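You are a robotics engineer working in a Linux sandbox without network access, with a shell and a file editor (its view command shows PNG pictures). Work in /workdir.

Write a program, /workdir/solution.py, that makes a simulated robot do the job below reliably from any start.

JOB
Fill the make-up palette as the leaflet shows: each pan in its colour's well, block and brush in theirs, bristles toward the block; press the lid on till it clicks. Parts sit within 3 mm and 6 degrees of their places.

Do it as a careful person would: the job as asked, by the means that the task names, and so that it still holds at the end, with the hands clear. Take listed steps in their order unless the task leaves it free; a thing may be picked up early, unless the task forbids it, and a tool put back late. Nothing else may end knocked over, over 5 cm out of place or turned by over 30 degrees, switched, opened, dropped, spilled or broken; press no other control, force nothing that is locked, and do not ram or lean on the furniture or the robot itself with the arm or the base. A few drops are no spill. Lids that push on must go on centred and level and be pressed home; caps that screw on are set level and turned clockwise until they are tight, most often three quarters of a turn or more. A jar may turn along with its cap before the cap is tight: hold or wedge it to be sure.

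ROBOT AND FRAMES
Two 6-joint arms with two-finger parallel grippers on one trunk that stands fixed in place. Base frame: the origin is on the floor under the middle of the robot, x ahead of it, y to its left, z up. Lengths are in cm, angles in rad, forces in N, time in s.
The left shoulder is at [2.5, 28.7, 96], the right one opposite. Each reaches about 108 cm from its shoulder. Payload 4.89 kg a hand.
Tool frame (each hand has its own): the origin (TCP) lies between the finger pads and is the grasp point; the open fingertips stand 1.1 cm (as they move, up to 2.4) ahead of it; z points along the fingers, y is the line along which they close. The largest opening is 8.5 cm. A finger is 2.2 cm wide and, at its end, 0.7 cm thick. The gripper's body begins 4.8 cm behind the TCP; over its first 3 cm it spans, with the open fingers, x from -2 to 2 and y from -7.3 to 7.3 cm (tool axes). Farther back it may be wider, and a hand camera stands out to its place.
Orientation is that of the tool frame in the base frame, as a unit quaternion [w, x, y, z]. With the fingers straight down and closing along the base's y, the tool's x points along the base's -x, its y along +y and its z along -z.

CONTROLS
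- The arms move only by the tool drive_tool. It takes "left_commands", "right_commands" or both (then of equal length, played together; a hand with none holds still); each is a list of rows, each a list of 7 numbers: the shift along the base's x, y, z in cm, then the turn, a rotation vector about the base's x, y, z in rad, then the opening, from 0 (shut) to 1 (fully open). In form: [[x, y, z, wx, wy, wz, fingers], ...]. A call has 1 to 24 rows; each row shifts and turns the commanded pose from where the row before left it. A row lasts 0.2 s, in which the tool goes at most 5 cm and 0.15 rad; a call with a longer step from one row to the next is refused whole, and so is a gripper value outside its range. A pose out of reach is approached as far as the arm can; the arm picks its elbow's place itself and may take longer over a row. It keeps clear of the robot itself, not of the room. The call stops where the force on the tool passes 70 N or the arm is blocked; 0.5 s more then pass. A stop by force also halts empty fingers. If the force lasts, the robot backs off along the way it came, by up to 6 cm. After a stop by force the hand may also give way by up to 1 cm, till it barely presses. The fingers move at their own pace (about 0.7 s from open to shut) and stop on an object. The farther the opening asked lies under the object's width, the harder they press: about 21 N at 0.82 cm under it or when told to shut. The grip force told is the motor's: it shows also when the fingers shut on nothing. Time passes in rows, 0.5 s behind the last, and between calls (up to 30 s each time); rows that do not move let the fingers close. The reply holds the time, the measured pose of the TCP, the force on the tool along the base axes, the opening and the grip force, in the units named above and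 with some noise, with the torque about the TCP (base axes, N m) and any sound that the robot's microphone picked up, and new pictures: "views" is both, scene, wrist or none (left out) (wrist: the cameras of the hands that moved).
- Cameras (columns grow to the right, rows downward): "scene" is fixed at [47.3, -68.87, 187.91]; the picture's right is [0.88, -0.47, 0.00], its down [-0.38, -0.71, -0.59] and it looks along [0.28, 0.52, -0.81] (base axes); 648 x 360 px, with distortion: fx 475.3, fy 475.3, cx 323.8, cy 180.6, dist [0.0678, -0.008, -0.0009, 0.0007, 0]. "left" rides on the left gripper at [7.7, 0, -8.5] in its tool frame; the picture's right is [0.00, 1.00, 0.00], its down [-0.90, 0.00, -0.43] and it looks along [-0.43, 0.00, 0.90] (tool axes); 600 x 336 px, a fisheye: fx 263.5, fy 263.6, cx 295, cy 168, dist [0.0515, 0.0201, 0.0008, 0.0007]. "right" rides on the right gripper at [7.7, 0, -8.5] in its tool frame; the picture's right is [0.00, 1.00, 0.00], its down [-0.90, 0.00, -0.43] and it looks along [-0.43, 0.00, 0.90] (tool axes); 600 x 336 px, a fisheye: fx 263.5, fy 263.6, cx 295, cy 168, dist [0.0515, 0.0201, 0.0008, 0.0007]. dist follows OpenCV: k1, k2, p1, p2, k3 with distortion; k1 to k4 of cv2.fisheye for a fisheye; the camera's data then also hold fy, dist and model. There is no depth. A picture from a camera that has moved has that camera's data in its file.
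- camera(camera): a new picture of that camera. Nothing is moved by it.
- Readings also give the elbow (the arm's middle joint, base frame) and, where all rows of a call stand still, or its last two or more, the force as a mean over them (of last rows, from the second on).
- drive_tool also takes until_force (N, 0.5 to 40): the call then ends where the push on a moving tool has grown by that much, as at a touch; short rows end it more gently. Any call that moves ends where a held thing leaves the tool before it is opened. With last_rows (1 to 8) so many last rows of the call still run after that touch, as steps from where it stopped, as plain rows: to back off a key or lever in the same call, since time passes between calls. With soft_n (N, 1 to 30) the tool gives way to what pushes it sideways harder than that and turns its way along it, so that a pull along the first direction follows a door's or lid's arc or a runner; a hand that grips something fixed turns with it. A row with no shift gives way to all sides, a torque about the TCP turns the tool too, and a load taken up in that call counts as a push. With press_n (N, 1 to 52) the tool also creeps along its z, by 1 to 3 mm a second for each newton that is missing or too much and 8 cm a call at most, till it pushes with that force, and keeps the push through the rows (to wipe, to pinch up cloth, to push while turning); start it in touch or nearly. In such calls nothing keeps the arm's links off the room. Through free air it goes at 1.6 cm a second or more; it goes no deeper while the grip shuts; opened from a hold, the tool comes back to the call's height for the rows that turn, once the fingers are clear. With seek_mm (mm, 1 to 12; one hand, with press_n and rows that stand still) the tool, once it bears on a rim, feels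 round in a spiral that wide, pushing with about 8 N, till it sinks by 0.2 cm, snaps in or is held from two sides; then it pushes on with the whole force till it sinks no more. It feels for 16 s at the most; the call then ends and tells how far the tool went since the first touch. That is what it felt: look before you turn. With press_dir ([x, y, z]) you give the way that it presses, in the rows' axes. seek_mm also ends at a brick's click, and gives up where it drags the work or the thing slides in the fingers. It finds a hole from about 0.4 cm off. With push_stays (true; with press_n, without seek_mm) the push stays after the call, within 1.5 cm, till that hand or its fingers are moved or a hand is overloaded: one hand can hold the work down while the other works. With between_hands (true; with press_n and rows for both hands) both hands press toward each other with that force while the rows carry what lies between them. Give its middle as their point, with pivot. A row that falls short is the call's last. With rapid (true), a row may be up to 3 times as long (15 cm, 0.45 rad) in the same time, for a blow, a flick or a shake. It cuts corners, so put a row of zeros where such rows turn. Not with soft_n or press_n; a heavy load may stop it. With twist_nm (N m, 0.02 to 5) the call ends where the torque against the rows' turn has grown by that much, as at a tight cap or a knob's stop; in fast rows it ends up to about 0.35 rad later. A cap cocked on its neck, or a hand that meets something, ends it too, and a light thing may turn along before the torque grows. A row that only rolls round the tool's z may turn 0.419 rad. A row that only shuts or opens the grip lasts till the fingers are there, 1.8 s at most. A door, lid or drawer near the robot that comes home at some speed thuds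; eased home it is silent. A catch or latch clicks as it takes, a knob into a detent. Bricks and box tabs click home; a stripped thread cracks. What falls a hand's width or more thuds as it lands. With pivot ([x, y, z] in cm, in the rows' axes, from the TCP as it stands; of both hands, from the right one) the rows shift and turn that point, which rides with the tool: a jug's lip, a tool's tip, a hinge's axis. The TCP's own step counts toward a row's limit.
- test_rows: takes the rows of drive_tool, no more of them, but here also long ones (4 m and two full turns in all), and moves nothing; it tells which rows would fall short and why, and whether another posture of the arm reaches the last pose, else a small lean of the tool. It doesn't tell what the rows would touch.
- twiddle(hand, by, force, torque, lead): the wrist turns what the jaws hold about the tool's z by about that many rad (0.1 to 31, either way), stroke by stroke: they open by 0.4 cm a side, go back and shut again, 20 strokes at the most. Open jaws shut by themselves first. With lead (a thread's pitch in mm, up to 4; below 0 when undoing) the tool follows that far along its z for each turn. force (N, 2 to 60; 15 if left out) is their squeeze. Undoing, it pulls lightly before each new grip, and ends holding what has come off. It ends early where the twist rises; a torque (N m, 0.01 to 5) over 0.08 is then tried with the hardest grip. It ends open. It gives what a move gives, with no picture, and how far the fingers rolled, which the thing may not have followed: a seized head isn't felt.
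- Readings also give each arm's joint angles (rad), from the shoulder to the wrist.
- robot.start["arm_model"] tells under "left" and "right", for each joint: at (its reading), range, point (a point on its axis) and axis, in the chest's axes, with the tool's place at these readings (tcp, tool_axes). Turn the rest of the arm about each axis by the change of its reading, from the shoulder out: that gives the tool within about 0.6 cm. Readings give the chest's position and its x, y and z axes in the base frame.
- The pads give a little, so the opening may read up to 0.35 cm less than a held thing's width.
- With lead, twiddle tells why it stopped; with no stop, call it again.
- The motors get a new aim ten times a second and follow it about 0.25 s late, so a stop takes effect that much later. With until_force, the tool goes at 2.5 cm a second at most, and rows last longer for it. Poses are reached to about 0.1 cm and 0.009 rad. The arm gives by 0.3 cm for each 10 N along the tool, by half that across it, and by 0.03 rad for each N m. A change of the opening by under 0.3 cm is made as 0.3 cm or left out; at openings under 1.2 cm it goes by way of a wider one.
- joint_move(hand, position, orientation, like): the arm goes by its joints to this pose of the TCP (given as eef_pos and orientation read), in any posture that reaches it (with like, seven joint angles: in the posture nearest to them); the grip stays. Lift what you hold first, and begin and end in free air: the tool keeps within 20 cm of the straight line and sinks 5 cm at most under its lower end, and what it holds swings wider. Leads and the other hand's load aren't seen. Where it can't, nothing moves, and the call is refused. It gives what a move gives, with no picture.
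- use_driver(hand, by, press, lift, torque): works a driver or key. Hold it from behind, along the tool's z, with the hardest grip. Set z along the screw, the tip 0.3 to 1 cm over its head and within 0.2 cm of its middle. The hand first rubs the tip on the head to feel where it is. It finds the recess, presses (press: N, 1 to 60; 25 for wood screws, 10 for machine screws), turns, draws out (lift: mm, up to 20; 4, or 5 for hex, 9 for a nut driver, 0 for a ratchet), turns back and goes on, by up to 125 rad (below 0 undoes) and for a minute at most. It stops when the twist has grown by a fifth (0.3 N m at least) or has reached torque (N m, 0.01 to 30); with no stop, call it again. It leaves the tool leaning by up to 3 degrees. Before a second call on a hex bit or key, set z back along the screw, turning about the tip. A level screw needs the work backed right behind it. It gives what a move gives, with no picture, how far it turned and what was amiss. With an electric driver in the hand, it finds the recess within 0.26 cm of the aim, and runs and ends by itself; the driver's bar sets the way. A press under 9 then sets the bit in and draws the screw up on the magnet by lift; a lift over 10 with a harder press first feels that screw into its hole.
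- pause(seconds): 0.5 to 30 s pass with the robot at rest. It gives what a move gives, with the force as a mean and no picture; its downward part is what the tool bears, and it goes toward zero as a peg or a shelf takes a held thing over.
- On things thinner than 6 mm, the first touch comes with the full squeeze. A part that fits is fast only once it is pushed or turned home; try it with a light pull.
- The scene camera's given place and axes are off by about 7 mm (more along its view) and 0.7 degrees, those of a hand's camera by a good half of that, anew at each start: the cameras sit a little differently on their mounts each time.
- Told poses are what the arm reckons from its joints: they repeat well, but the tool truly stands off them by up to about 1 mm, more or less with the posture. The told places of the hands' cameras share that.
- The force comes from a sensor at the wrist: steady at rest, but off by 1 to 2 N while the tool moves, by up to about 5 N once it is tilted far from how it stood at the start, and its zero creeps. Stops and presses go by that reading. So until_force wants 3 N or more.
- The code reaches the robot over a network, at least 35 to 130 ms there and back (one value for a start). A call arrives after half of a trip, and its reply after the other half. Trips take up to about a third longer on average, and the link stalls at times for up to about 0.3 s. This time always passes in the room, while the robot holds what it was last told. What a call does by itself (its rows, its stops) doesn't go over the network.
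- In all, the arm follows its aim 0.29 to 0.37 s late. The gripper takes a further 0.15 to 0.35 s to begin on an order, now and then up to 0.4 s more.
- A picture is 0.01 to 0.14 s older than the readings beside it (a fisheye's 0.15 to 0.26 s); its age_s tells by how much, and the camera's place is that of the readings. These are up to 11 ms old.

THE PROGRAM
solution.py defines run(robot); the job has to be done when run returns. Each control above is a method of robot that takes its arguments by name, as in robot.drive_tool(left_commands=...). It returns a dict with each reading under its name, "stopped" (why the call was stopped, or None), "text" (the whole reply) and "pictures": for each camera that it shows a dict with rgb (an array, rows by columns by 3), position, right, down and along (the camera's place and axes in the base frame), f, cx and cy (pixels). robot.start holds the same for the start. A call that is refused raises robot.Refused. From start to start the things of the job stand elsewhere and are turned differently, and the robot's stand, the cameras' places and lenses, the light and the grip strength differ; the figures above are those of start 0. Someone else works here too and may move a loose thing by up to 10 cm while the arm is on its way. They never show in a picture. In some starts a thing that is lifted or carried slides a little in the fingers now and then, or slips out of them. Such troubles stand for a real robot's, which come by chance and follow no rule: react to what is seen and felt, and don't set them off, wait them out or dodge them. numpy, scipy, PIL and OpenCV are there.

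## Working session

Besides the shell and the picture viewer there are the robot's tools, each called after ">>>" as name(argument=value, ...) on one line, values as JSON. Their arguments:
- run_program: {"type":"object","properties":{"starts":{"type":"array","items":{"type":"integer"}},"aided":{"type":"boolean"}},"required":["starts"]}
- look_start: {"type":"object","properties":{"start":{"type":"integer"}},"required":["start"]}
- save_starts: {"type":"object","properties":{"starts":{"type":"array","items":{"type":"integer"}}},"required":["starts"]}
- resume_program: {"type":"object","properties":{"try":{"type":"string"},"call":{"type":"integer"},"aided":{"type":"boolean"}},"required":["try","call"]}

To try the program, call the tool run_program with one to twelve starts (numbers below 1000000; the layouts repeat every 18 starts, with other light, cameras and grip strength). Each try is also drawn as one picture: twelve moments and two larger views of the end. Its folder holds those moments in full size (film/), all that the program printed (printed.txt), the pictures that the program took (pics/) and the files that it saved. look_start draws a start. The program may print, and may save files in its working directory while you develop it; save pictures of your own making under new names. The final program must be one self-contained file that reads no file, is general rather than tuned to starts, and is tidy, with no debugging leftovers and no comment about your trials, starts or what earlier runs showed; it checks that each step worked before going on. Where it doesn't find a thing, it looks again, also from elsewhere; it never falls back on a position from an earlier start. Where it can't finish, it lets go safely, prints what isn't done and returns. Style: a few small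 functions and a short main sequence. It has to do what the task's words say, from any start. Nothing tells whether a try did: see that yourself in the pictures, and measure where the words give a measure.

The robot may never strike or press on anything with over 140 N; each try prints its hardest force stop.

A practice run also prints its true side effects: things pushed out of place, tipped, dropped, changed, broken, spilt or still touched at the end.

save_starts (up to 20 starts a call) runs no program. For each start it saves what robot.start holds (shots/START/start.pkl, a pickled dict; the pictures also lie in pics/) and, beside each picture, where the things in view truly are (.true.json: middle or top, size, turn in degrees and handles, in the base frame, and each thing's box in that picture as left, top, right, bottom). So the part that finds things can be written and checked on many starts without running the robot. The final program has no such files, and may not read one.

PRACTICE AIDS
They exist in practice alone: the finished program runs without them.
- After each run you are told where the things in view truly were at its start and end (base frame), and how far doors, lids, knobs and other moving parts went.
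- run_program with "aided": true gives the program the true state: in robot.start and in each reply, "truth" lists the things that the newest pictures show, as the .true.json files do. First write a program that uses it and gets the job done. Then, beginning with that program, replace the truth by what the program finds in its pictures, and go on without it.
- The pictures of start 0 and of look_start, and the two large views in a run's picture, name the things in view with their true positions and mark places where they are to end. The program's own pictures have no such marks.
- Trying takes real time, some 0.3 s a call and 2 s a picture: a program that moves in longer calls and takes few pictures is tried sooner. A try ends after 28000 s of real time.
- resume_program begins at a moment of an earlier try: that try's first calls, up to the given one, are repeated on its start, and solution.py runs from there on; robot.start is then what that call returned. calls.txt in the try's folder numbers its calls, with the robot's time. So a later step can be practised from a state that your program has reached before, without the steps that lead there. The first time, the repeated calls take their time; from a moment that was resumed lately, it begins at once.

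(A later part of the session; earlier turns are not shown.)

View /workdir/tmp/scenes0.png

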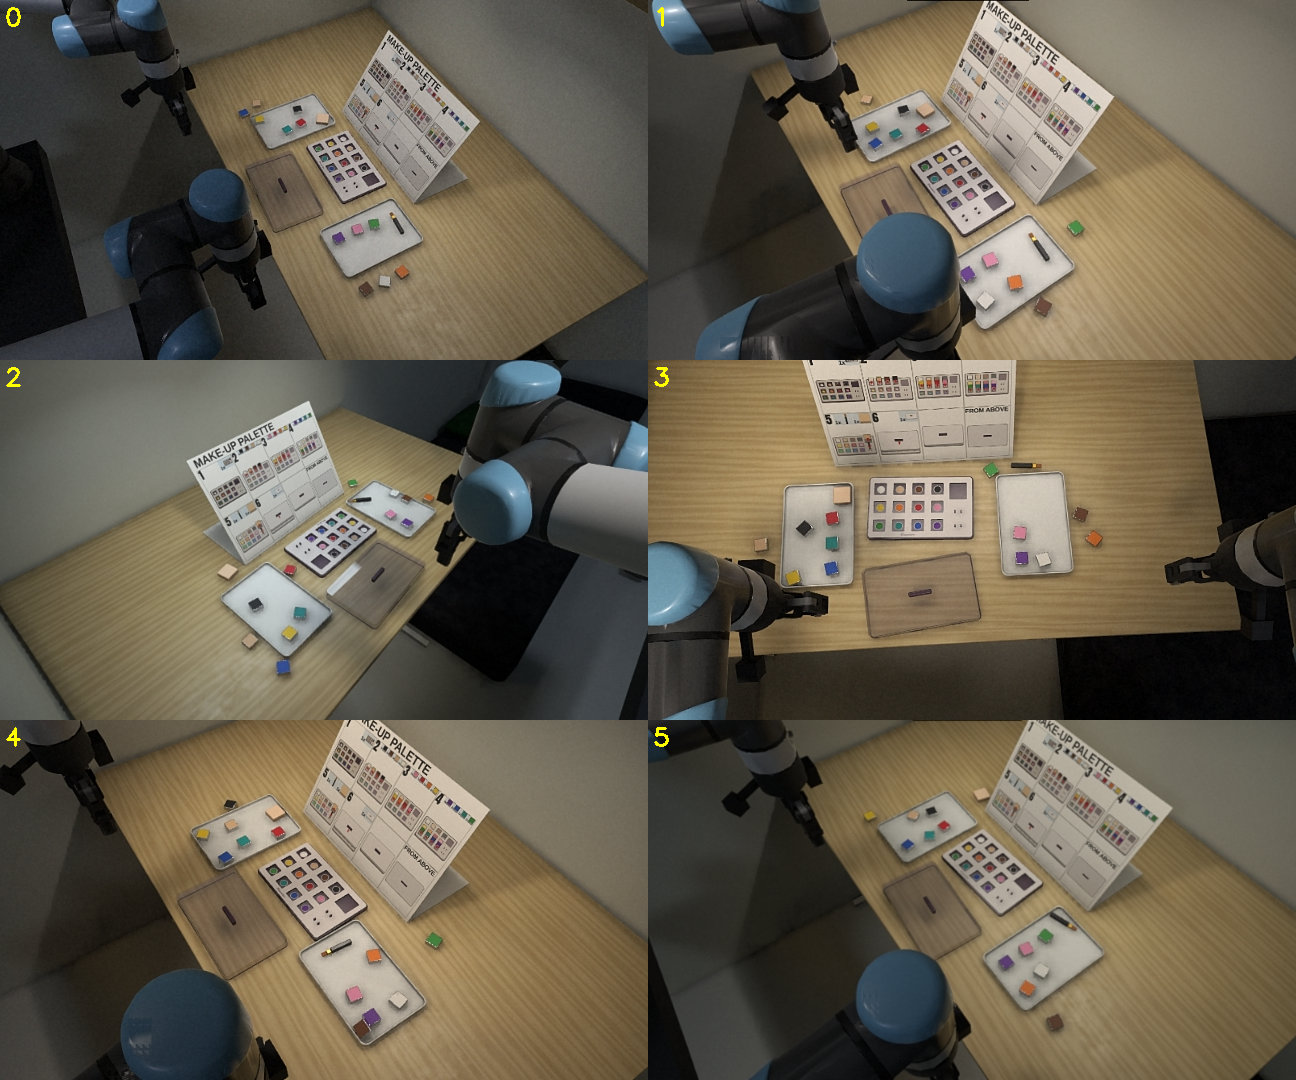

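View /workdir/tmp/scenes1.png

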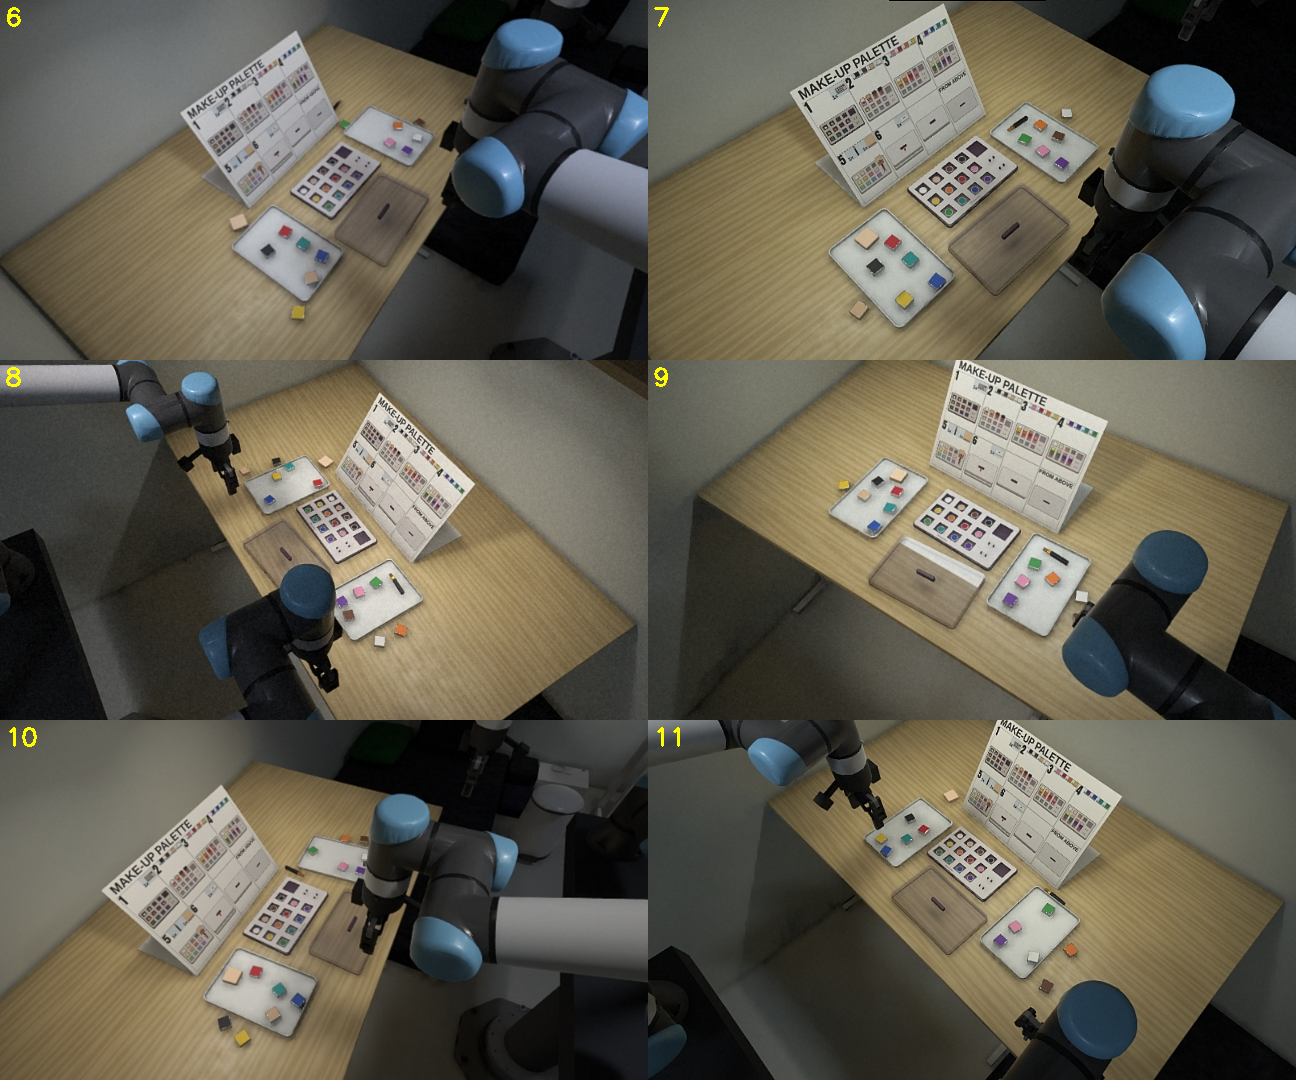

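View /workdir/tmp/scenes2.png

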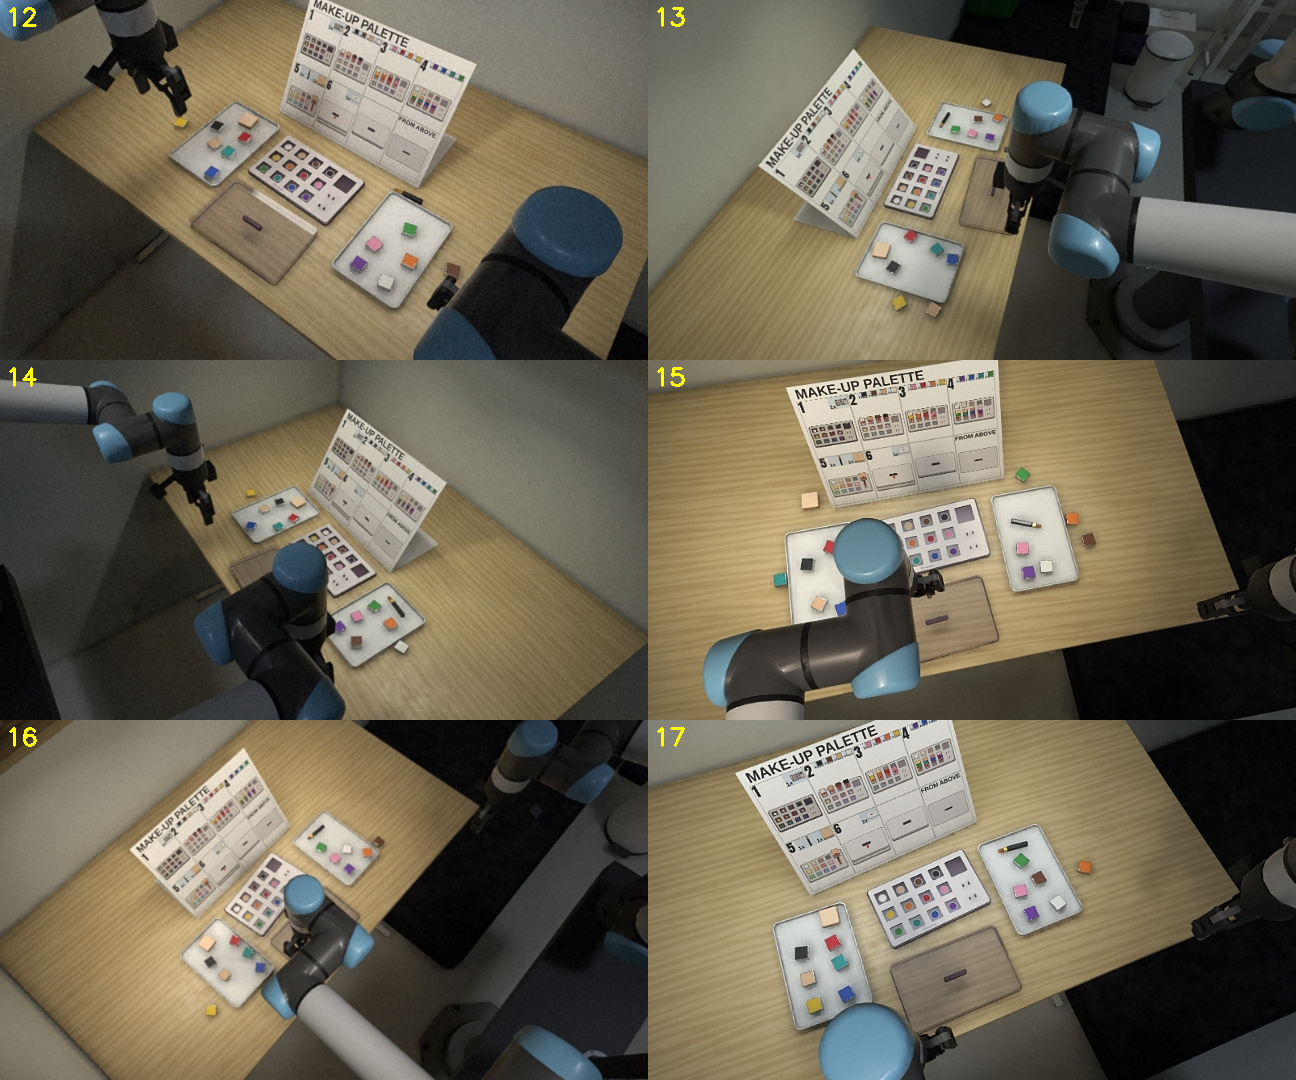

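```bash
cd /workdir; python3 -c "
import json
for s in range(18):
    T={}
    for c in ['scene','left','right']:
        for t in json.load(open(f'shots/{s}/pics/000_{c}.true.json'))['things']: T[t['name']]=t
    print('---',s,len(T))
    for n,t in T.items(): print('  ',n,t['centre'],t['size'],t['yaw'],t['foot_top_z'],{k:v for k,v in t.items() if k not in('name','centre','size','yaw','foot_top_z','box','tilt')} or '')
"
```

```text
--- 0 16
   palette case [94.5, 7.4, 75.0] [24.4, 15.2, 2.0] -91.0 [74.0, 76.0] 
   white pan [84.6, -30.4, 74.6] [2.8, 2.8, 1.3] 144.0 [74.0, 75.3] 
   beige pan [81.2, 44.2, 74.6] [2.8, 2.8, 1.3] -21.0 [74.0, 75.3] 
   brown pan [79.4, -29.9, 74.6] [2.8, 2.8, 1.3] -173.0 [74.0, 75.3] 
   black pan [91.9, 34.8, 75.0] [2.8, 2.8, 1.3] -103.0 [74.4, 75.7] 
   yellow pan [79.0, 36.5, 75.0] [2.8, 2.8, 1.3] 167.0 [74.4, 75.7] 
   orange pan [89.9, -30.3, 74.6] [2.8, 2.8, 1.3] -83.0 [74.0, 75.3] 
   red pan [90.2, 28.7, 75.0] [2.8, 2.8, 1.3] -170.0 [74.4, 75.7] 
   pink pan [86.1, -14.2, 75.0] [2.8, 2.8, 1.3] -100.0 [74.4, 75.7] 
   green pan [91.0, -14.9, 75.0] [2.8, 2.8, 1.3] 160.0 [74.4, 75.7] 
   teal pan [85.0, 28.1, 75.0] [2.8, 2.8, 1.3] 99.0 [74.4, 75.7] 
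   blue pan [75.7, 41.9, 74.6] [2.8, 2.8, 1.3] 95.0 [74.0, 75.3] 
   purple pan [80.3, -14.2, 75.0] [2.8, 2.8, 1.3] -91.0 [74.4, 75.7] 
   blending block [97.2, 27.1, 75.1] [4.0, 4.0, 1.5] -35.0 [74.4, 75.9] 
   lip brush [96.8, -17.3, 75.0] [1.0, 7.2, 1.2] -6.0 [74.4, 75.6] 
   palette lid [73.9, 7.7, 75.9] [24.4, 15.2, 3.8] -93.0 [74.0, 77.8] 
--- 1 16
   palette case [86.7, 0.9, 75.0] [24.4, 15.2, 2.0] -89.0 [74.0, 76.0] 
   white pan [75.3, -25.8, 75.0] [2.8, 2.8, 1.3] -77.0 [74.4, 75.7] 
   beige pan [80.5, 39.3, 74.6] [2.8, 2.8, 1.3] -44.0 [74.0, 75.3] 
   brown pan [84.2, -33.0, 74.6] [2.8, 2.8, 1.3] 25.0 [74.0, 75.3] 
   black pan [86.9, 29.8, 75.0] [2.8, 2.8, 1.3] -103.0 [74.4, 75.7] 
   yellow pan [77.1, 28.8, 75.0] [2.8, 2.8, 1.3] 93.0 [74.4, 75.7] 
   orange pan [82.5, -26.1, 75.0] [2.8, 2.8, 1.3] 159.0 [74.4, 75.7] 
   red pan [87.8, 21.0, 75.0] [2.8, 2.8, 1.3] 12.0 [74.4, 75.7] 
   pink pan [81.1, -19.2, 75.0] [2.8, 2.8, 1.3] -100.0 [74.4, 75.7] 
   green pan [101.6, -23.3, 74.6] [2.8, 2.8, 1.3] 88.0 [74.0, 75.3] 
   teal pan [81.1, 23.2, 75.0] [2.8, 2.8, 1.3] -89.0 [74.4, 75.7] 
   blue pan [75.3, 23.2, 75.0] [2.8, 2.8, 1.3] -78.0 [74.4, 75.7] 
   purple pan [75.3, -19.2, 75.0] [2.8, 2.8, 1.3] -91.0 [74.4, 75.7] 
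   blending block [91.8, 26.5, 75.1] [4.0, 4.0, 1.5] -84.0 [74.4, 75.9] 
   lip brush [91.8, -22.3, 75.0] [1.0, 7.2, 1.2] -6.0 [74.4, 75.6] 
   palette lid [68.5, 3.1, 75.9] [24.4, 15.2, 3.8] -95.0 [74.0, 77.8] 
--- 2 16
   palette case [88.0, 10.4, 75.0] [24.4, 15.2, 2.0] 89.0 [74.0, 76.0] 
   white pan [86.0, -18.5, 75.0] [2.8, 2.8, 1.3] 9.0 [74.4, 75.7] 
   beige pan [80.8, 46.8, 74.6] [2.8, 2.8, 1.3] -88.0 [74.0, 75.3] 
   brown pan [81.5, -18.7, 75.0] [2.8, 2.8, 1.3] -88.0 [74.4, 75.7] 
   black pan [86.9, 39.8, 75.0] [2.8, 2.8, 1.3] -103.0 [74.4, 75.7] 
   yellow pan [75.3, 39.8, 75.0] [2.8, 2.8, 1.3] -87.0 [74.4, 75.7] 
   orange pan [76.7, -24.1, 74.6] [2.8, 2.8, 1.3] -91.0 [74.0, 75.3] 
   red pan [88.7, 26.4, 74.6] [2.8, 2.8, 1.3] 24.0 [74.0, 75.3] 
   pink pan [81.1, -9.2, 75.0] [2.8, 2.8, 1.3] -100.0 [74.4, 75.7] 
   green pan [99.8, -14.2, 74.6] [2.8, 2.8, 1.3] -121.0 [74.0, 75.3] 
   teal pan [77.3, 34.4, 75.0] [2.8, 2.8, 1.3] -57.0 [74.4, 75.7] 
   blue pan [70.7, 46.2, 74.6] [2.8, 2.8, 1.3] 53.0 [74.0, 75.3] 
   purple pan [75.3, -9.2, 75.0] [2.8, 2.8, 1.3] -91.0 [74.4, 75.7] 
   blending block [100.4, 37.7, 74.8] [4.0, 4.0, 1.5] 101.0 [74.0, 75.5] 
   lip brush [92.4, -8.8, 75.0] [1.0, 7.2, 1.2] -40.0 [74.4, 75.6] 
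   palette lid [69.5, 13.8, 75.9] [24.4, 15.2, 3.8] -87.0 [74.0, 77.8] 
--- 3 16
   palette case [88.6, 13.0, 75.0] [24.4, 15.2, 2.0] -93.0 [74.0, 76.0] 
   white pan [74.7, -14.0, 75.0] [2.8, 2.8, 1.3] -77.0 [74.4, 75.7] 
   beige pan [81.7, 49.1, 74.6] [2.8, 2.8, 1.3] -172.0 [74.0, 75.3] 
   brown pan [84.8, -23.4, 74.6] [2.8, 2.8, 1.3] 154.0 [74.0, 75.3] 
   black pan [84.8, 39.4, 75.0] [2.8, 2.8, 1.3] -136.0 [74.4, 75.7] 
   yellow pan [73.6, 41.5, 75.0] [2.8, 2.8, 1.3] 19.0 [74.4, 75.7] 
   orange pan [78.9, -25.8, 74.6] [2.8, 2.8, 1.3] 45.0 [74.0, 75.3] 
   red pan [86.9, 33.2, 75.0] [2.8, 2.8, 1.3] -81.0 [74.4, 75.7] 
   pink pan [81.1, -9.2, 75.0] [2.8, 2.8, 1.3] -100.0 [74.4, 75.7] 
   green pan [96.8, -3.7, 74.6] [2.8, 2.8, 1.3] -150.0 [74.0, 75.3] 
   teal pan [81.1, 33.2, 75.0] [2.8, 2.8, 1.3] -89.0 [74.4, 75.7] 
   blue pan [75.3, 33.2, 75.0] [2.8, 2.8, 1.3] -78.0 [74.4, 75.7] 
   purple pan [75.3, -9.2, 75.0] [2.8, 2.8, 1.3] -91.0 [74.4, 75.7] 
   blending block [92.3, 31.1, 75.1] [4.0, 4.0, 1.5] 90.0 [74.4, 75.9] 
   lip brush [97.5, -12.1, 74.6] [1.0, 7.2, 1.2] 175.0 [74.0, 75.2] 
   palette lid [68.4, 13.5, 75.9] [24.4, 15.2, 3.8] -83.0 [74.0, 77.8] 
--- 4 16
   palette case [87.6, 22.3, 75.0] [24.4, 15.2, 2.0] -88.0 [74.0, 76.0] 
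   white pan [86.8, -10.7, 75.0] [2.8, 2.8, 1.3] 13.0 [74.4, 75.7] 
   beige pan [81.1, 49.8, 75.0] [2.8, 2.8, 1.3] -90.0 [74.4, 75.7] 
   brown pan [77.4, -11.6, 75.6] [2.8, 2.8, 1.3] 176.0 [74.3, 76.9] 
   black pan [84.4, 56.8, 74.6] [2.8, 2.8, 1.3] -49.0 [74.0, 75.3] 
   yellow pan [73.8, 50.9, 75.0] [2.8, 2.8, 1.3] 49.0 [74.4, 75.7] 
   orange pan [88.7, -0.2, 75.0] [2.8, 2.8, 1.3] -113.0 [74.4, 75.7] 
   red pan [89.8, 41.1, 75.0] [2.8, 2.8, 1.3] -88.0 [74.4, 75.7] 
   pink pan [80.2, -4.9, 75.0] [2.8, 2.8, 1.3] -10.0 [74.4, 75.7] 
   green pan [101.9, -4.3, 74.6] [2.8, 2.8, 1.3] -73.0 [74.0, 75.3] 
   teal pan [81.1, 43.2, 75.0] [2.8, 2.8, 1.3] -89.0 [74.4, 75.7] 
   blue pan [75.0, 41.0, 75.0] [2.8, 2.8, 1.3] -81.0 [74.4, 75.7] 
   purple pan [80.2, -10.6, 75.0] [2.8, 2.8, 1.3] -2.0 [74.4, 75.7] 
   blending block [92.7, 47.4, 75.1] [4.0, 4.0, 1.5] -175.0 [74.4, 75.9] 
   lip brush [83.3, 5.8, 75.0] [1.0, 7.2, 1.2] 84.0 [74.4, 75.6] 
   palette lid [67.8, 24.6, 75.9] [24.4, 15.2, 3.8] -90.0 [74.0, 77.8] 
--- 5 16
   palette case [93.2, 13.9, 75.0] [24.4, 15.2, 2.0] -86.0 [74.0, 76.0] 
   white pan [85.5, -15.3, 75.0] [2.8, 2.8, 1.3] -71.0 [74.4, 75.7] 
   beige pan [86.3, 41.6, 75.0] [2.8, 2.8, 1.3] 32.0 [74.4, 75.7] 
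   brown pan [80.5, -25.7, 74.6] [2.8, 2.8, 1.3] 165.0 [74.0, 75.3] 
   black pan [91.3, 39.8, 75.0] [2.8, 2.8, 1.3] -103.0 [74.4, 75.7] 
   yellow pan [76.3, 48.9, 74.6] [2.8, 2.8, 1.3] -178.0 [74.0, 75.3] 
   orange pan [80.3, -16.7, 75.0] [2.8, 2.8, 1.3] -160.0 [74.4, 75.7] 
   red pan [91.2, 33.2, 75.0] [2.8, 2.8, 1.3] -81.0 [74.4, 75.7] 
   pink pan [86.1, -9.2, 75.0] [2.8, 2.8, 1.3] -100.0 [74.4, 75.7] 
   green pan [91.9, -9.2, 75.0] [2.8, 2.8, 1.3] -79.0 [74.4, 75.7] 
   teal pan [86.1, 32.7, 75.0] [2.8, 2.8, 1.3] -30.0 [74.4, 75.7] 
   blue pan [79.6, 33.3, 75.0] [2.8, 2.8, 1.3] -78.0 [74.4, 75.7] 
   purple pan [80.3, -9.2, 75.0] [2.8, 2.8, 1.3] -91.0 [74.4, 75.7] 
   blending block [106.9, 37.1, 74.8] [4.0, 4.0, 1.5] 167.0 [74.0, 75.5] 
   lip brush [98.0, -8.7, 75.0] [1.0, 7.2, 1.2] -163.0 [74.4, 75.6] 
   palette lid [73.8, 12.9, 75.9] [24.4, 15.2, 3.8] -94.0 [74.0, 77.8] 
--- 6 16
   palette case [86.8, 5.8, 75.0] [24.4, 15.2, 2.0] -91.0 [74.0, 76.0] 
   white pan [75.3, -20.8, 75.0] [2.8, 2.8, 1.3] -77.0 [74.4, 75.7] 
   beige pan [74.0, 34.0, 75.0] [2.8, 2.8, 1.3] -38.0 [74.4, 75.7] 
   brown pan [78.0, -27.4, 74.6] [2.8, 2.8, 1.3] -106.0 [74.0, 75.3] 
   black pan [86.9, 34.8, 75.0] [2.8, 2.8, 1.3] -103.0 [74.4, 75.7] 
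   yellow pan [71.6, 41.9, 74.6] [2.8, 2.8, 1.3] 33.0 [74.0, 75.3] 
   orange pan [82.7, -21.9, 75.0] [2.8, 2.8, 1.3] 124.0 [74.4, 75.7] 
   red pan [86.9, 28.2, 75.0] [2.8, 2.8, 1.3] -81.0 [74.4, 75.7] 
   pink pan [81.1, -14.2, 75.0] [2.8, 2.8, 1.3] -100.0 [74.4, 75.7] 
   green pan [97.1, -13.3, 74.6] [2.8, 2.8, 1.3] 88.0 [74.0, 75.3] 
   teal pan [81.1, 28.2, 75.0] [2.8, 2.8, 1.3] -89.0 [74.4, 75.7] 
   blue pan [75.3, 28.2, 75.0] [2.8, 2.8, 1.3] -78.0 [74.4, 75.7] 
   purple pan [75.3, -14.2, 75.0] [2.8, 2.8, 1.3] -91.0 [74.4, 75.7] 
   blending block [98.8, 33.0, 74.8] [4.0, 4.0, 1.5] 63.0 [74.0, 75.5] 
   lip brush [104.6, -19.0, 74.6] [1.0, 7.2, 1.2] -172.0 [74.0, 75.2] 
   palette lid [69.3, 9.4, 75.9] [24.4, 15.2, 3.8] -88.0 [74.0, 77.8] 
--- 7 16
   palette case [88.4, 14.6, 75.0] [24.4, 15.2, 2.0] -90.0 [74.0, 76.0] 
   white pan [83.7, -20.2, 74.6] [2.8, 2.8, 1.3] -47.0 [74.0, 75.3] 
   beige pan [80.4, 52.3, 74.6] [2.8, 2.8, 1.3] -169.0 [74.0, 75.3] 
   brown pan [80.0, -11.7, 75.0] [2.8, 2.8, 1.3] -74.0 [74.4, 75.7] 
   black pan [85.1, 44.4, 75.0] [2.8, 2.8, 1.3] -1.0 [74.4, 75.7] 
   yellow pan [75.3, 44.8, 75.0] [2.8, 2.8, 1.3] -87.0 [74.4, 75.7] 
   orange pan [85.8, -11.5, 75.0] [2.8, 2.8, 1.3] -92.0 [74.4, 75.7] 
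   red pan [86.9, 38.2, 75.0] [2.8, 2.8, 1.3] -81.0 [74.4, 75.7] 
   pink pan [79.8, -5.1, 75.0] [2.8, 2.8, 1.3] -98.0 [74.4, 75.7] 
   green pan [85.6, -4.9, 75.0] [2.8, 2.8, 1.3] -77.0 [74.4, 75.7] 
   teal pan [81.1, 38.2, 75.0] [2.8, 2.8, 1.3] -89.0 [74.4, 75.7] 
   blue pan [73.5, 37.6, 75.0] [2.8, 2.8, 1.3] -83.0 [74.4, 75.7] 
   purple pan [74.0, -5.3, 75.0] [2.8, 2.8, 1.3] -89.0 [74.4, 75.7] 
   blending block [91.8, 41.5, 75.1] [4.0, 4.0, 1.5] -84.0 [74.4, 75.9] 
   lip brush [90.6, -7.9, 75.0] [1.0, 7.2, 1.2] -4.0 [74.4, 75.6] 
   palette lid [69.9, 18.8, 75.9] [24.4, 15.2, 3.8] -92.0 [74.0, 77.8] 
--- 8 16
   palette case [93.4, 14.2, 75.0] [24.4, 15.2, 2.0] -90.0 [74.0, 76.0] 
   white pan [82.6, -23.9, 74.6] [2.8, 2.8, 1.3] 49.0 [74.0, 75.3] 
   beige pan [79.2, 48.8, 74.6] [2.8, 2.8, 1.3] 93.0 [74.0, 75.3] 
   brown pan [79.7, -13.6, 75.0] [2.8, 2.8, 1.3] -108.0 [74.4, 75.7] 
   black pan [90.4, 46.9, 74.6] [2.8, 2.8, 1.3] 76.0 [74.0, 75.3] 
   yellow pan [87.0, 40.7, 75.0] [2.8, 2.8, 1.3] -98.0 [74.4, 75.7] 
   orange pan [89.3, -24.4, 74.6] [2.8, 2.8, 1.3] 124.0 [74.0, 75.3] 
   red pan [97.1, 31.1, 75.0] [2.8, 2.8, 1.3] -14.0 [74.4, 75.7] 
   pink pan [86.1, -9.2, 75.0] [2.8, 2.8, 1.3] -100.0 [74.4, 75.7] 
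   green pan [91.9, -9.2, 75.0] [2.8, 2.8, 1.3] -79.0 [74.4, 75.7] 
   teal pan [92.7, 42.4, 75.0] [2.8, 2.8, 1.3] 93.0 [74.4, 75.7] 
   blue pan [80.3, 33.2, 75.0] [2.8, 2.8, 1.3] -78.0 [74.4, 75.7] 
   purple pan [80.3, -9.2, 75.0] [2.8, 2.8, 1.3] -91.0 [74.4, 75.7] 
   blending block [104.5, 38.2, 74.8] [4.0, 4.0, 1.5] -167.0 [74.0, 75.5] 
   lip brush [96.8, -12.3, 75.0] [1.0, 7.2, 1.2] -6.0 [74.4, 75.6] 
   palette lid [74.3, 11.5, 75.9] [24.4, 15.2, 3.8] -83.0 [74.0, 77.8] 
--- 9 16
   palette case [92.5, 6.0, 75.0] [24.4, 15.2, 2.0] -93.0 [74.0, 76.0] 
   white pan [90.1, -27.6, 74.6] [2.8, 2.8, 1.3] -68.0 [74.0, 75.3] 
   beige pan [86.1, 34.8, 75.0] [2.8, 2.8, 1.3] -90.0 [74.4, 75.7] 
   brown pan [84.6, -29.8, 74.6] [2.8, 2.8, 1.3] 28.0 [74.0, 75.3] 
   black pan [91.9, 34.8, 75.0] [2.8, 2.8, 1.3] -103.0 [74.4, 75.7] 
   yellow pan [86.1, 42.1, 74.6] [2.8, 2.8, 1.3] -49.0 [74.0, 75.3] 
   orange pan [90.5, -19.8, 75.0] [2.8, 2.8, 1.3] -109.0 [74.4, 75.7] 
   red pan [91.9, 28.2, 75.0] [2.8, 2.8, 1.3] -81.0 [74.4, 75.7] 
   pink pan [86.1, -14.2, 75.0] [2.8, 2.8, 1.3] -100.0 [74.4, 75.7] 
   green pan [91.9, -14.2, 75.0] [2.8, 2.8, 1.3] -79.0 [74.4, 75.7] 
   teal pan [86.4, 26.3, 75.0] [2.8, 2.8, 1.3] -167.0 [74.4, 75.7] 
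   blue pan [79.6, 25.8, 75.0] [2.8, 2.8, 1.3] -95.0 [74.4, 75.7] 
   purple pan [80.3, -14.2, 75.0] [2.8, 2.8, 1.3] -91.0 [74.4, 75.7] 
   blending block [96.8, 31.5, 75.1] [4.0, 4.0, 1.5] -84.0 [74.4, 75.9] 
   lip brush [96.8, -17.3, 75.0] [1.0, 7.2, 1.2] -6.0 [74.4, 75.6] 
   palette lid [74.2, 5.4, 75.9] [24.4, 15.2, 3.8] 93.0 [74.0, 77.8] 
--- 10 16
   palette case [88.4, 17.8, 75.0] [24.4, 15.2, 2.0] -94.0 [74.0, 76.0] 
   white pan [74.8, -12.3, 75.0] [2.8, 2.8, 1.3] -73.0 [74.4, 75.7] 
   beige pan [77.6, 46.2, 75.0] [2.8, 2.8, 1.3] 149.0 [74.4, 75.7] 
   brown pan [78.4, -20.5, 74.6] [2.8, 2.8, 1.3] 14.0 [74.0, 75.3] 
   black pan [87.1, 52.2, 74.6] [2.8, 2.8, 1.3] -45.0 [74.0, 75.3] 
   yellow pan [81.5, 53.5, 74.6] [2.8, 2.8, 1.3] -118.0 [74.0, 75.3] 
   orange pan [84.4, -18.2, 74.6] [2.8, 2.8, 1.3] 104.0 [74.0, 75.3] 
   red pan [86.9, 38.2, 75.0] [2.8, 2.8, 1.3] -81.0 [74.4, 75.7] 
   pink pan [80.2, -5.3, 75.0] [2.8, 2.8, 1.3] -96.0 [74.4, 75.7] 
   green pan [92.1, -8.2, 75.0] [2.8, 2.8, 1.3] -114.0 [74.4, 75.7] 
   teal pan [79.2, 40.2, 75.0] [2.8, 2.8, 1.3] -27.0 [74.4, 75.7] 
   blue pan [73.7, 40.8, 75.0] [2.8, 2.8, 1.3] 166.0 [74.4, 75.7] 
   purple pan [74.4, -5.7, 75.0] [2.8, 2.8, 1.3] -87.0 [74.4, 75.7] 
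   blending block [91.8, 41.5, 75.1] [4.0, 4.0, 1.5] -84.0 [74.4, 75.9] 
   lip brush [93.9, 2.2, 74.6] [1.0, 7.2, 1.2] 80.0 [74.0, 75.2] 
   palette lid [69.2, 15.7, 75.9] [24.4, 15.2, 3.8] -94.0 [74.0, 77.8] 
--- 11 16
   palette case [88.2, 24.6, 75.0] [24.4, 15.2, 2.0] -89.0 [74.0, 76.0] 
   white pan [78.0, -8.2, 75.0] [2.8, 2.8, 1.3] -149.0 [74.4, 75.7] 
   beige pan [79.1, 58.5, 74.6] [2.8, 2.8, 1.3] 41.0 [74.0, 75.3] 
   brown pan [74.6, -15.5, 74.6] [2.8, 2.8, 1.3] -76.0 [74.0, 75.3] 
   black pan [85.7, 50.0, 75.0] [2.8, 2.8, 1.3] -102.0 [74.4, 75.7] 
   yellow pan [74.1, 49.9, 75.0] [2.8, 2.8, 1.3] -86.0 [74.4, 75.7] 
   orange pan [86.5, -13.8, 74.6] [2.8, 2.8, 1.3] 168.0 [74.0, 75.3] 
   red pan [85.8, 43.4, 75.0] [2.8, 2.8, 1.3] -81.0 [74.4, 75.7] 
   pink pan [81.1, 0.8, 75.0] [2.8, 2.8, 1.3] -100.0 [74.4, 75.7] 
   green pan [91.6, -2.1, 75.0] [2.8, 2.8, 1.3] 6.0 [74.4, 75.7] 
   teal pan [79.7, 44.3, 75.0] [2.8, 2.8, 1.3] -6.0 [74.4, 75.7] 
   blue pan [72.4, 45.2, 75.0] [2.8, 2.8, 1.3] -74.0 [74.4, 75.7] 
   purple pan [75.3, 0.8, 75.0] [2.8, 2.8, 1.3] -91.0 [74.4, 75.7] 
   blending block [101.8, 48.1, 74.8] [4.0, 4.0, 1.5] 77.0 [74.0, 75.5] 
   lip brush [96.3, -0.5, 74.6] [1.0, 7.2, 1.2] -2.0 [74.0, 75.2] 
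   palette lid [70.5, 19.8, 75.9] [24.4, 15.2, 3.8] -91.0 [74.0, 77.8] 
--- 12 16
   palette case [86.8, 13.7, 75.0] [24.4, 15.2, 2.0] -92.0 [74.0, 76.0] 
   white pan [75.3, -15.8, 75.0] [2.8, 2.8, 1.3] -77.0 [74.4, 75.7] 
   beige pan [81.0, 37.8, 75.0] [2.8, 2.8, 1.3] -100.0 [74.4, 75.7] 
   brown pan [85.8, -25.2, 74.6] [2.8, 2.8, 1.3] -70.0 [74.0, 75.3] 
   black pan [85.6, 41.4, 75.0] [2.8, 2.8, 1.3] -168.0 [74.4, 75.7] 
   yellow pan [81.1, 49.9, 74.6] [2.8, 2.8, 1.3] 109.0 [74.0, 75.3] 
   orange pan [82.1, -17.2, 75.0] [2.8, 2.8, 1.3] 97.0 [74.4, 75.7] 
   red pan [86.9, 33.2, 75.0] [2.8, 2.8, 1.3] -81.0 [74.4, 75.7] 
   pink pan [81.1, -9.2, 75.0] [2.8, 2.8, 1.3] -100.0 [74.4, 75.7] 
   green pan [88.6, -13.3, 75.0] [2.8, 2.8, 1.3] 106.0 [74.4, 75.7] 
   teal pan [81.1, 33.2, 75.0] [2.8, 2.8, 1.3] -89.0 [74.4, 75.7] 
   blue pan [74.2, 31.9, 75.0] [2.8, 2.8, 1.3] 5.0 [74.4, 75.7] 
   purple pan [75.3, -9.2, 75.0] [2.8, 2.8, 1.3] -91.0 [74.4, 75.7] 
   blending block [91.8, 36.5, 75.1] [4.0, 4.0, 1.5] -84.0 [74.4, 75.9] 
   lip brush [96.6, -8.3, 74.6] [1.0, 7.2, 1.2] 5.0 [74.0, 75.2] 
   palette lid [68.8, 14.0, 75.9] [24.4, 15.2, 3.8] -89.0 [74.0, 77.8] 
--- 13 16
   palette case [90.0, 6.8, 75.0] [24.4, 15.2, 2.0] -90.0 [74.0, 76.0] 
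   white pan [80.7, -29.6, 74.6] [2.8, 2.8, 1.3] -120.0 [74.0, 75.3] 
   beige pan [73.7, 41.3, 74.6] [2.8, 2.8, 1.3] -12.0 [74.0, 75.3] 
   brown pan [81.1, -20.8, 75.0] [2.8, 2.8, 1.3] -76.0 [74.4, 75.7] 
   black pan [86.9, 34.8, 75.0] [2.8, 2.8, 1.3] -103.0 [74.4, 75.7] 
   yellow pan [82.0, 42.2, 74.6] [2.8, 2.8, 1.3] 139.0 [74.0, 75.3] 
   orange pan [75.0, -23.2, 75.0] [2.8, 2.8, 1.3] -107.0 [74.4, 75.7] 
   red pan [86.1, 25.6, 75.0] [2.8, 2.8, 1.3] 158.0 [74.4, 75.7] 
   pink pan [81.1, -14.2, 75.0] [2.8, 2.8, 1.3] -100.0 [74.4, 75.7] 
   green pan [86.9, -14.2, 75.0] [2.8, 2.8, 1.3] -79.0 [74.4, 75.7] 
   teal pan [78.2, 27.1, 75.0] [2.8, 2.8, 1.3] 149.0 [74.4, 75.7] 
   blue pan [73.5, 28.5, 75.0] [2.8, 2.8, 1.3] -80.0 [74.4, 75.7] 
   purple pan [75.3, -14.2, 75.0] [2.8, 2.8, 1.3] -91.0 [74.4, 75.7] 
   blending block [91.8, 31.5, 75.1] [4.0, 4.0, 1.5] -84.0 [74.4, 75.9] 
   lip brush [91.8, -17.3, 75.0] [1.0, 7.2, 1.2] -6.0 [74.4, 75.6] 
   palette lid [68.7, 5.4, 75.9] [24.4, 15.2, 3.8] -85.0 [74.0, 77.8] 
--- 14 16
   palette case [92.5, 11.3, 75.0] [24.4, 15.2, 2.0] -90.0 [74.0, 76.0] 
   white pan [90.0, -22.4, 74.6] [2.8, 2.8, 1.3] -161.0 [74.0, 75.3] 
   beige pan [86.1, 39.8, 75.0] [2.8, 2.8, 1.3] -90.0 [74.4, 75.7] 
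   brown pan [81.5, -15.0, 75.0] [2.8, 2.8, 1.3] -123.0 [74.4, 75.7] 
   black pan [91.9, 39.8, 75.0] [2.8, 2.8, 1.3] -103.0 [74.4, 75.7] 
   yellow pan [86.5, 49.1, 74.6] [2.8, 2.8, 1.3] 158.0 [74.0, 75.3] 
   orange pan [91.9, -15.8, 75.0] [2.8, 2.8, 1.3] -94.0 [74.4, 75.7] 
   red pan [91.7, 31.1, 75.0] [2.8, 2.8, 1.3] 111.0 [74.4, 75.7] 
   pink pan [86.1, -9.2, 75.0] [2.8, 2.8, 1.3] -100.0 [74.4, 75.7] 
   green pan [91.9, -9.2, 75.0] [2.8, 2.8, 1.3] -79.0 [74.4, 75.7] 
   teal pan [85.9, 30.5, 75.0] [2.8, 2.8, 1.3] -4.0 [74.4, 75.7] 
   blue pan [79.1, 35.5, 75.0] [2.8, 2.8, 1.3] -138.0 [74.4, 75.7] 
   purple pan [80.3, -9.2, 75.0] [2.8, 2.8, 1.3] -91.0 [74.4, 75.7] 
   blending block [96.8, 36.5, 75.1] [4.0, 4.0, 1.5] -84.0 [74.4, 75.9] 
   lip brush [96.8, -12.3, 75.0] [1.0, 7.2, 1.2] -6.0 [74.4, 75.6] 
   palette lid [72.8, 12.6, 75.9] [24.4, 15.2, 3.8] -94.0 [74.0, 77.8] 
--- 15 16
   palette case [87.9, 20.7, 75.0] [24.4, 15.2, 2.0] -87.0 [74.0, 76.0] 
   white pan [75.9, -3.6, 75.0] [2.8, 2.8, 1.3] 172.0 [74.4, 75.7] 
   beige pan [77.4, 48.1, 75.0] [2.8, 2.8, 1.3] -36.0 [74.4, 75.7] 
   brown pan [80.3, -14.8, 74.6] [2.8, 2.8, 1.3] 93.0 [74.0, 75.3] 
   black pan [86.9, 49.8, 75.0] [2.8, 2.8, 1.3] -103.0 [74.4, 75.7] 
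   yellow pan [71.8, 56.8, 74.6] [2.8, 2.8, 1.3] -24.0 [74.0, 75.3] 
   orange pan [86.1, -12.5, 74.6] [2.8, 2.8, 1.3] 77.0 [74.0, 75.3] 
   red pan [90.0, 44.2, 75.0] [2.8, 2.8, 1.3] -30.0 [74.4, 75.7] 
   pink pan [81.1, 0.8, 75.0] [2.8, 2.8, 1.3] -100.0 [74.4, 75.7] 
   green pan [99.6, -3.5, 74.6] [2.8, 2.8, 1.3] -49.0 [74.0, 75.3] 
   teal pan [84.7, 56.1, 74.6] [2.8, 2.8, 1.3] -179.0 [74.0, 75.3] 
   blue pan [75.3, 43.2, 75.0] [2.8, 2.8, 1.3] -78.0 [74.4, 75.7] 
   purple pan [75.3, 0.8, 75.0] [2.8, 2.8, 1.3] -91.0 [74.4, 75.7] 
   blending block [102.7, 47.8, 74.8] [4.0, 4.0, 1.5] 178.0 [74.0, 75.5] 
   lip brush [87.0, -1.5, 75.0] [1.0, 7.2, 1.2] 157.0 [74.4, 75.6] 
   palette lid [68.4, 23.1, 75.9] [24.4, 15.2, 3.8] -86.0 [74.0, 77.8] 
--- 16 16
   palette case [89.5, 18.2, 75.0] [24.4, 15.2, 2.0] -84.0 [74.0, 76.0] 
   white pan [80.1, -9.1, 75.0] [2.8, 2.8, 1.3] -59.0 [74.4, 75.7] 
   beige pan [81.1, 44.8, 75.0] [2.8, 2.8, 1.3] -90.0 [74.4, 75.7] 
   brown pan [74.4, -18.0, 74.6] [2.8, 2.8, 1.3] 87.0 [74.0, 75.3] 
   black pan [86.9, 44.8, 75.0] [2.8, 2.8, 1.3] -103.0 [74.4, 75.7] 
   yellow pan [76.9, 54.3, 74.6] [2.8, 2.8, 1.3] 39.0 [74.0, 75.3] 
   orange pan [74.6, -12.3, 75.0] [2.8, 2.8, 1.3] 47.0 [74.4, 75.7] 
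   red pan [86.0, 35.6, 75.0] [2.8, 2.8, 1.3] -160.0 [74.4, 75.7] 
   pink pan [81.1, -4.2, 75.0] [2.8, 2.8, 1.3] -100.0 [74.4, 75.7] 
   green pan [86.9, -4.2, 75.0] [2.8, 2.8, 1.3] -79.0 [74.4, 75.7] 
   teal pan [80.5, 35.8, 75.0] [2.8, 2.8, 1.3] -70.0 [74.4, 75.7] 
   blue pan [74.8, 36.6, 75.0] [2.8, 2.8, 1.3] -145.0 [74.4, 75.7] 
   purple pan [75.3, -4.2, 75.0] [2.8, 2.8, 1.3] -91.0 [74.4, 75.7] 
   blending block [91.8, 41.5, 75.1] [4.0, 4.0, 1.5] -84.0 [74.4, 75.9] 
   lip brush [91.8, -7.3, 75.0] [1.0, 7.2, 1.2] -6.0 [74.4, 75.6] 
   palette lid [70.4, 17.3, 75.9] [24.4, 15.2, 3.8] -91.0 [74.0, 77.8] 
--- 17 16
   palette case [92.8, 10.2, 75.0] [24.4, 15.2, 2.0] -86.0 [74.0, 76.0] 
   white pan [80.3, -15.8, 75.0] [2.8, 2.8, 1.3] -77.0 [74.4, 75.7] 
   beige pan [85.1, 39.7, 75.0] [2.8, 2.8, 1.3] -92.0 [74.4, 75.7] 
   brown pan [87.3, -14.3, 75.0] [2.8, 2.8, 1.3] 95.0 [74.4, 75.7] 
   black pan [90.9, 39.5, 75.0] [2.8, 2.8, 1.3] -105.0 [74.4, 75.7] 
   yellow pan [79.3, 40.0, 75.0] [2.8, 2.8, 1.3] -89.0 [74.4, 75.7] 
   orange pan [85.9, -25.5, 74.6] [2.8, 2.8, 1.3] 52.0 [74.0, 75.3] 
   red pan [90.6, 32.9, 75.0] [2.8, 2.8, 1.3] -84.0 [74.4, 75.7] 
   pink pan [86.1, -9.2, 75.0] [2.8, 2.8, 1.3] -100.0 [74.4, 75.7] 
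   green pan [92.8, -12.5, 75.0] [2.8, 2.8, 1.3] 112.0 [74.4, 75.7] 
   teal pan [85.9, 32.8, 75.0] [2.8, 2.8, 1.3] 100.0 [74.4, 75.7] 
   blue pan [79.0, 33.4, 75.0] [2.8, 2.8, 1.3] -81.0 [74.4, 75.7] 
   purple pan [80.3, -9.2, 75.0] [2.8, 2.8, 1.3] -91.0 [74.4, 75.7] 
   blending block [96.5, 31.9, 75.1] [4.0, 4.0, 1.5] 85.0 [74.4, 75.9] 
   lip brush [96.8, -12.3, 75.0] [1.0, 7.2, 1.2] -6.0 [74.4, 75.6] 
   palette lid [73.5, 11.6, 75.9] [24.4, 15.2, 3.8] -90.0 [74.0, 77.8] 
```

```bash
cd /workdir; cat > lib0.py <<'EOF'
import numpy as np, pickle, cv2
from scipy.spatial.transform import Rotation as Rot
DOWN=np.array([[-1.,0,0],[0,1,0],[0,0,-1]])
def quat_R(q): return Rot.from_quat([q[1],q[2],q[3],q[0]]).as_matrix()
def toolR(yaw,tilt):
    # tilt>0: the fingers point away from the camera's side
    return Rot.from_euler('z',yaw,degrees=True).as_matrix()@Rot.from_euler('y',-tilt,degrees=True).as_matrix()@DOWN
class Bot:
    def __init__(s,robot):
        s.r=robot; s.last=robot.start; s.grip={'left':1.0,'right':1.0}; s.n=0; s.log=[]
    def pose(s,h): return np.array(s.last[h+'_eef_pos']),quat_R(s.last[h+'_orientation'])
    def move(s,h,p,R=None,g=None,step=4.0,**kw):
        p0,R0=s.pose(h)
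        if R is None: R=R0
        if g is not None: s.grip[h]=g
        d=np.array(p)-p0; w=Rot.from_matrix(R@R0.T).as_rotvec()
        n=int(max(1,np.ceil(np.linalg.norm(d)/step),np.ceil(np.linalg.norm(w)/0.14)))
        rows=[[*map(float,d/n),*map(float,w/n),s.grip[h]]]*n
        while rows:
            s.last=s.r.drive_tool(**{h+'_commands':rows[:24]},**kw); rows=rows[24:]
            if s.last['stopped']: break
        p1,R1=s.pose(h)
        print('move',h,np.round(p,2),'err',np.round(p1-p,2),'rot',np.round(Rot.from_matrix(R1@R.T).as_rotvec(),3),'t',s.last['time_s'],'F',s.last[h+'_contact_force'],'gap',s.last[h+'_finger_gap'],s.last['stopped'])
        return s.last
    def snap(s,c,name):
        r=s.r.camera(camera=c)
        pickle.dump(r,open(f'{name}.pkl','wb'))
        return r
EOF
cat lib0.py > solution.py; cat >> solution.py <<'EOF'
def run(robot):
    b=Bot(robot)
    print([m for m in dir(robot) if not m.startswith('_')])
    T={t['name']:t for t in robot.start['truth']} if isinstance(robot.start['truth'],list) else robot.start['truth']
    print(T)
    cx,cy=94.5,7.4
    b.move('left',[85,17,98],toolR(0,45))
    r=b.snap('left','a0'); print(r['text']); print(r.keys())
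    b.move('left',[95,17,98],toolR(0,45)); b.snap('left','a1')
    b.move('left',[95,17,88],toolR(0,40)); b.snap('left','a2')
    b.move('left',[92,12,85],toolR(0,10)); b.snap('left','a3')
    print(b.last['text'])
    b.move('left',[92,12,80],toolR(0,10)); b.snap('left','a4')
    b.move('left',[92,3,80],toolR(0,15)); b.snap('left','a5')
    b.move('left',[75,8,86],toolR(0,0)); b.snap('left','a6')
    b.move('left',[85,35,86],toolR(0,0)); b.snap('left','a7')
    b.move('left',[90,29,80],toolR(0,0)); b.snap('left','a8')
    b.move('left',[80,35,90],toolR(0,0))
    b.move('right',[92,-17,82],toolR(0,10)); b.snap('right','a9')
    b.snap('scene','a10')
    print(robot.test_rows(right_commands=[[10,0,0,0,0,0,1]]))
EOF
```

```text
(no output)
```

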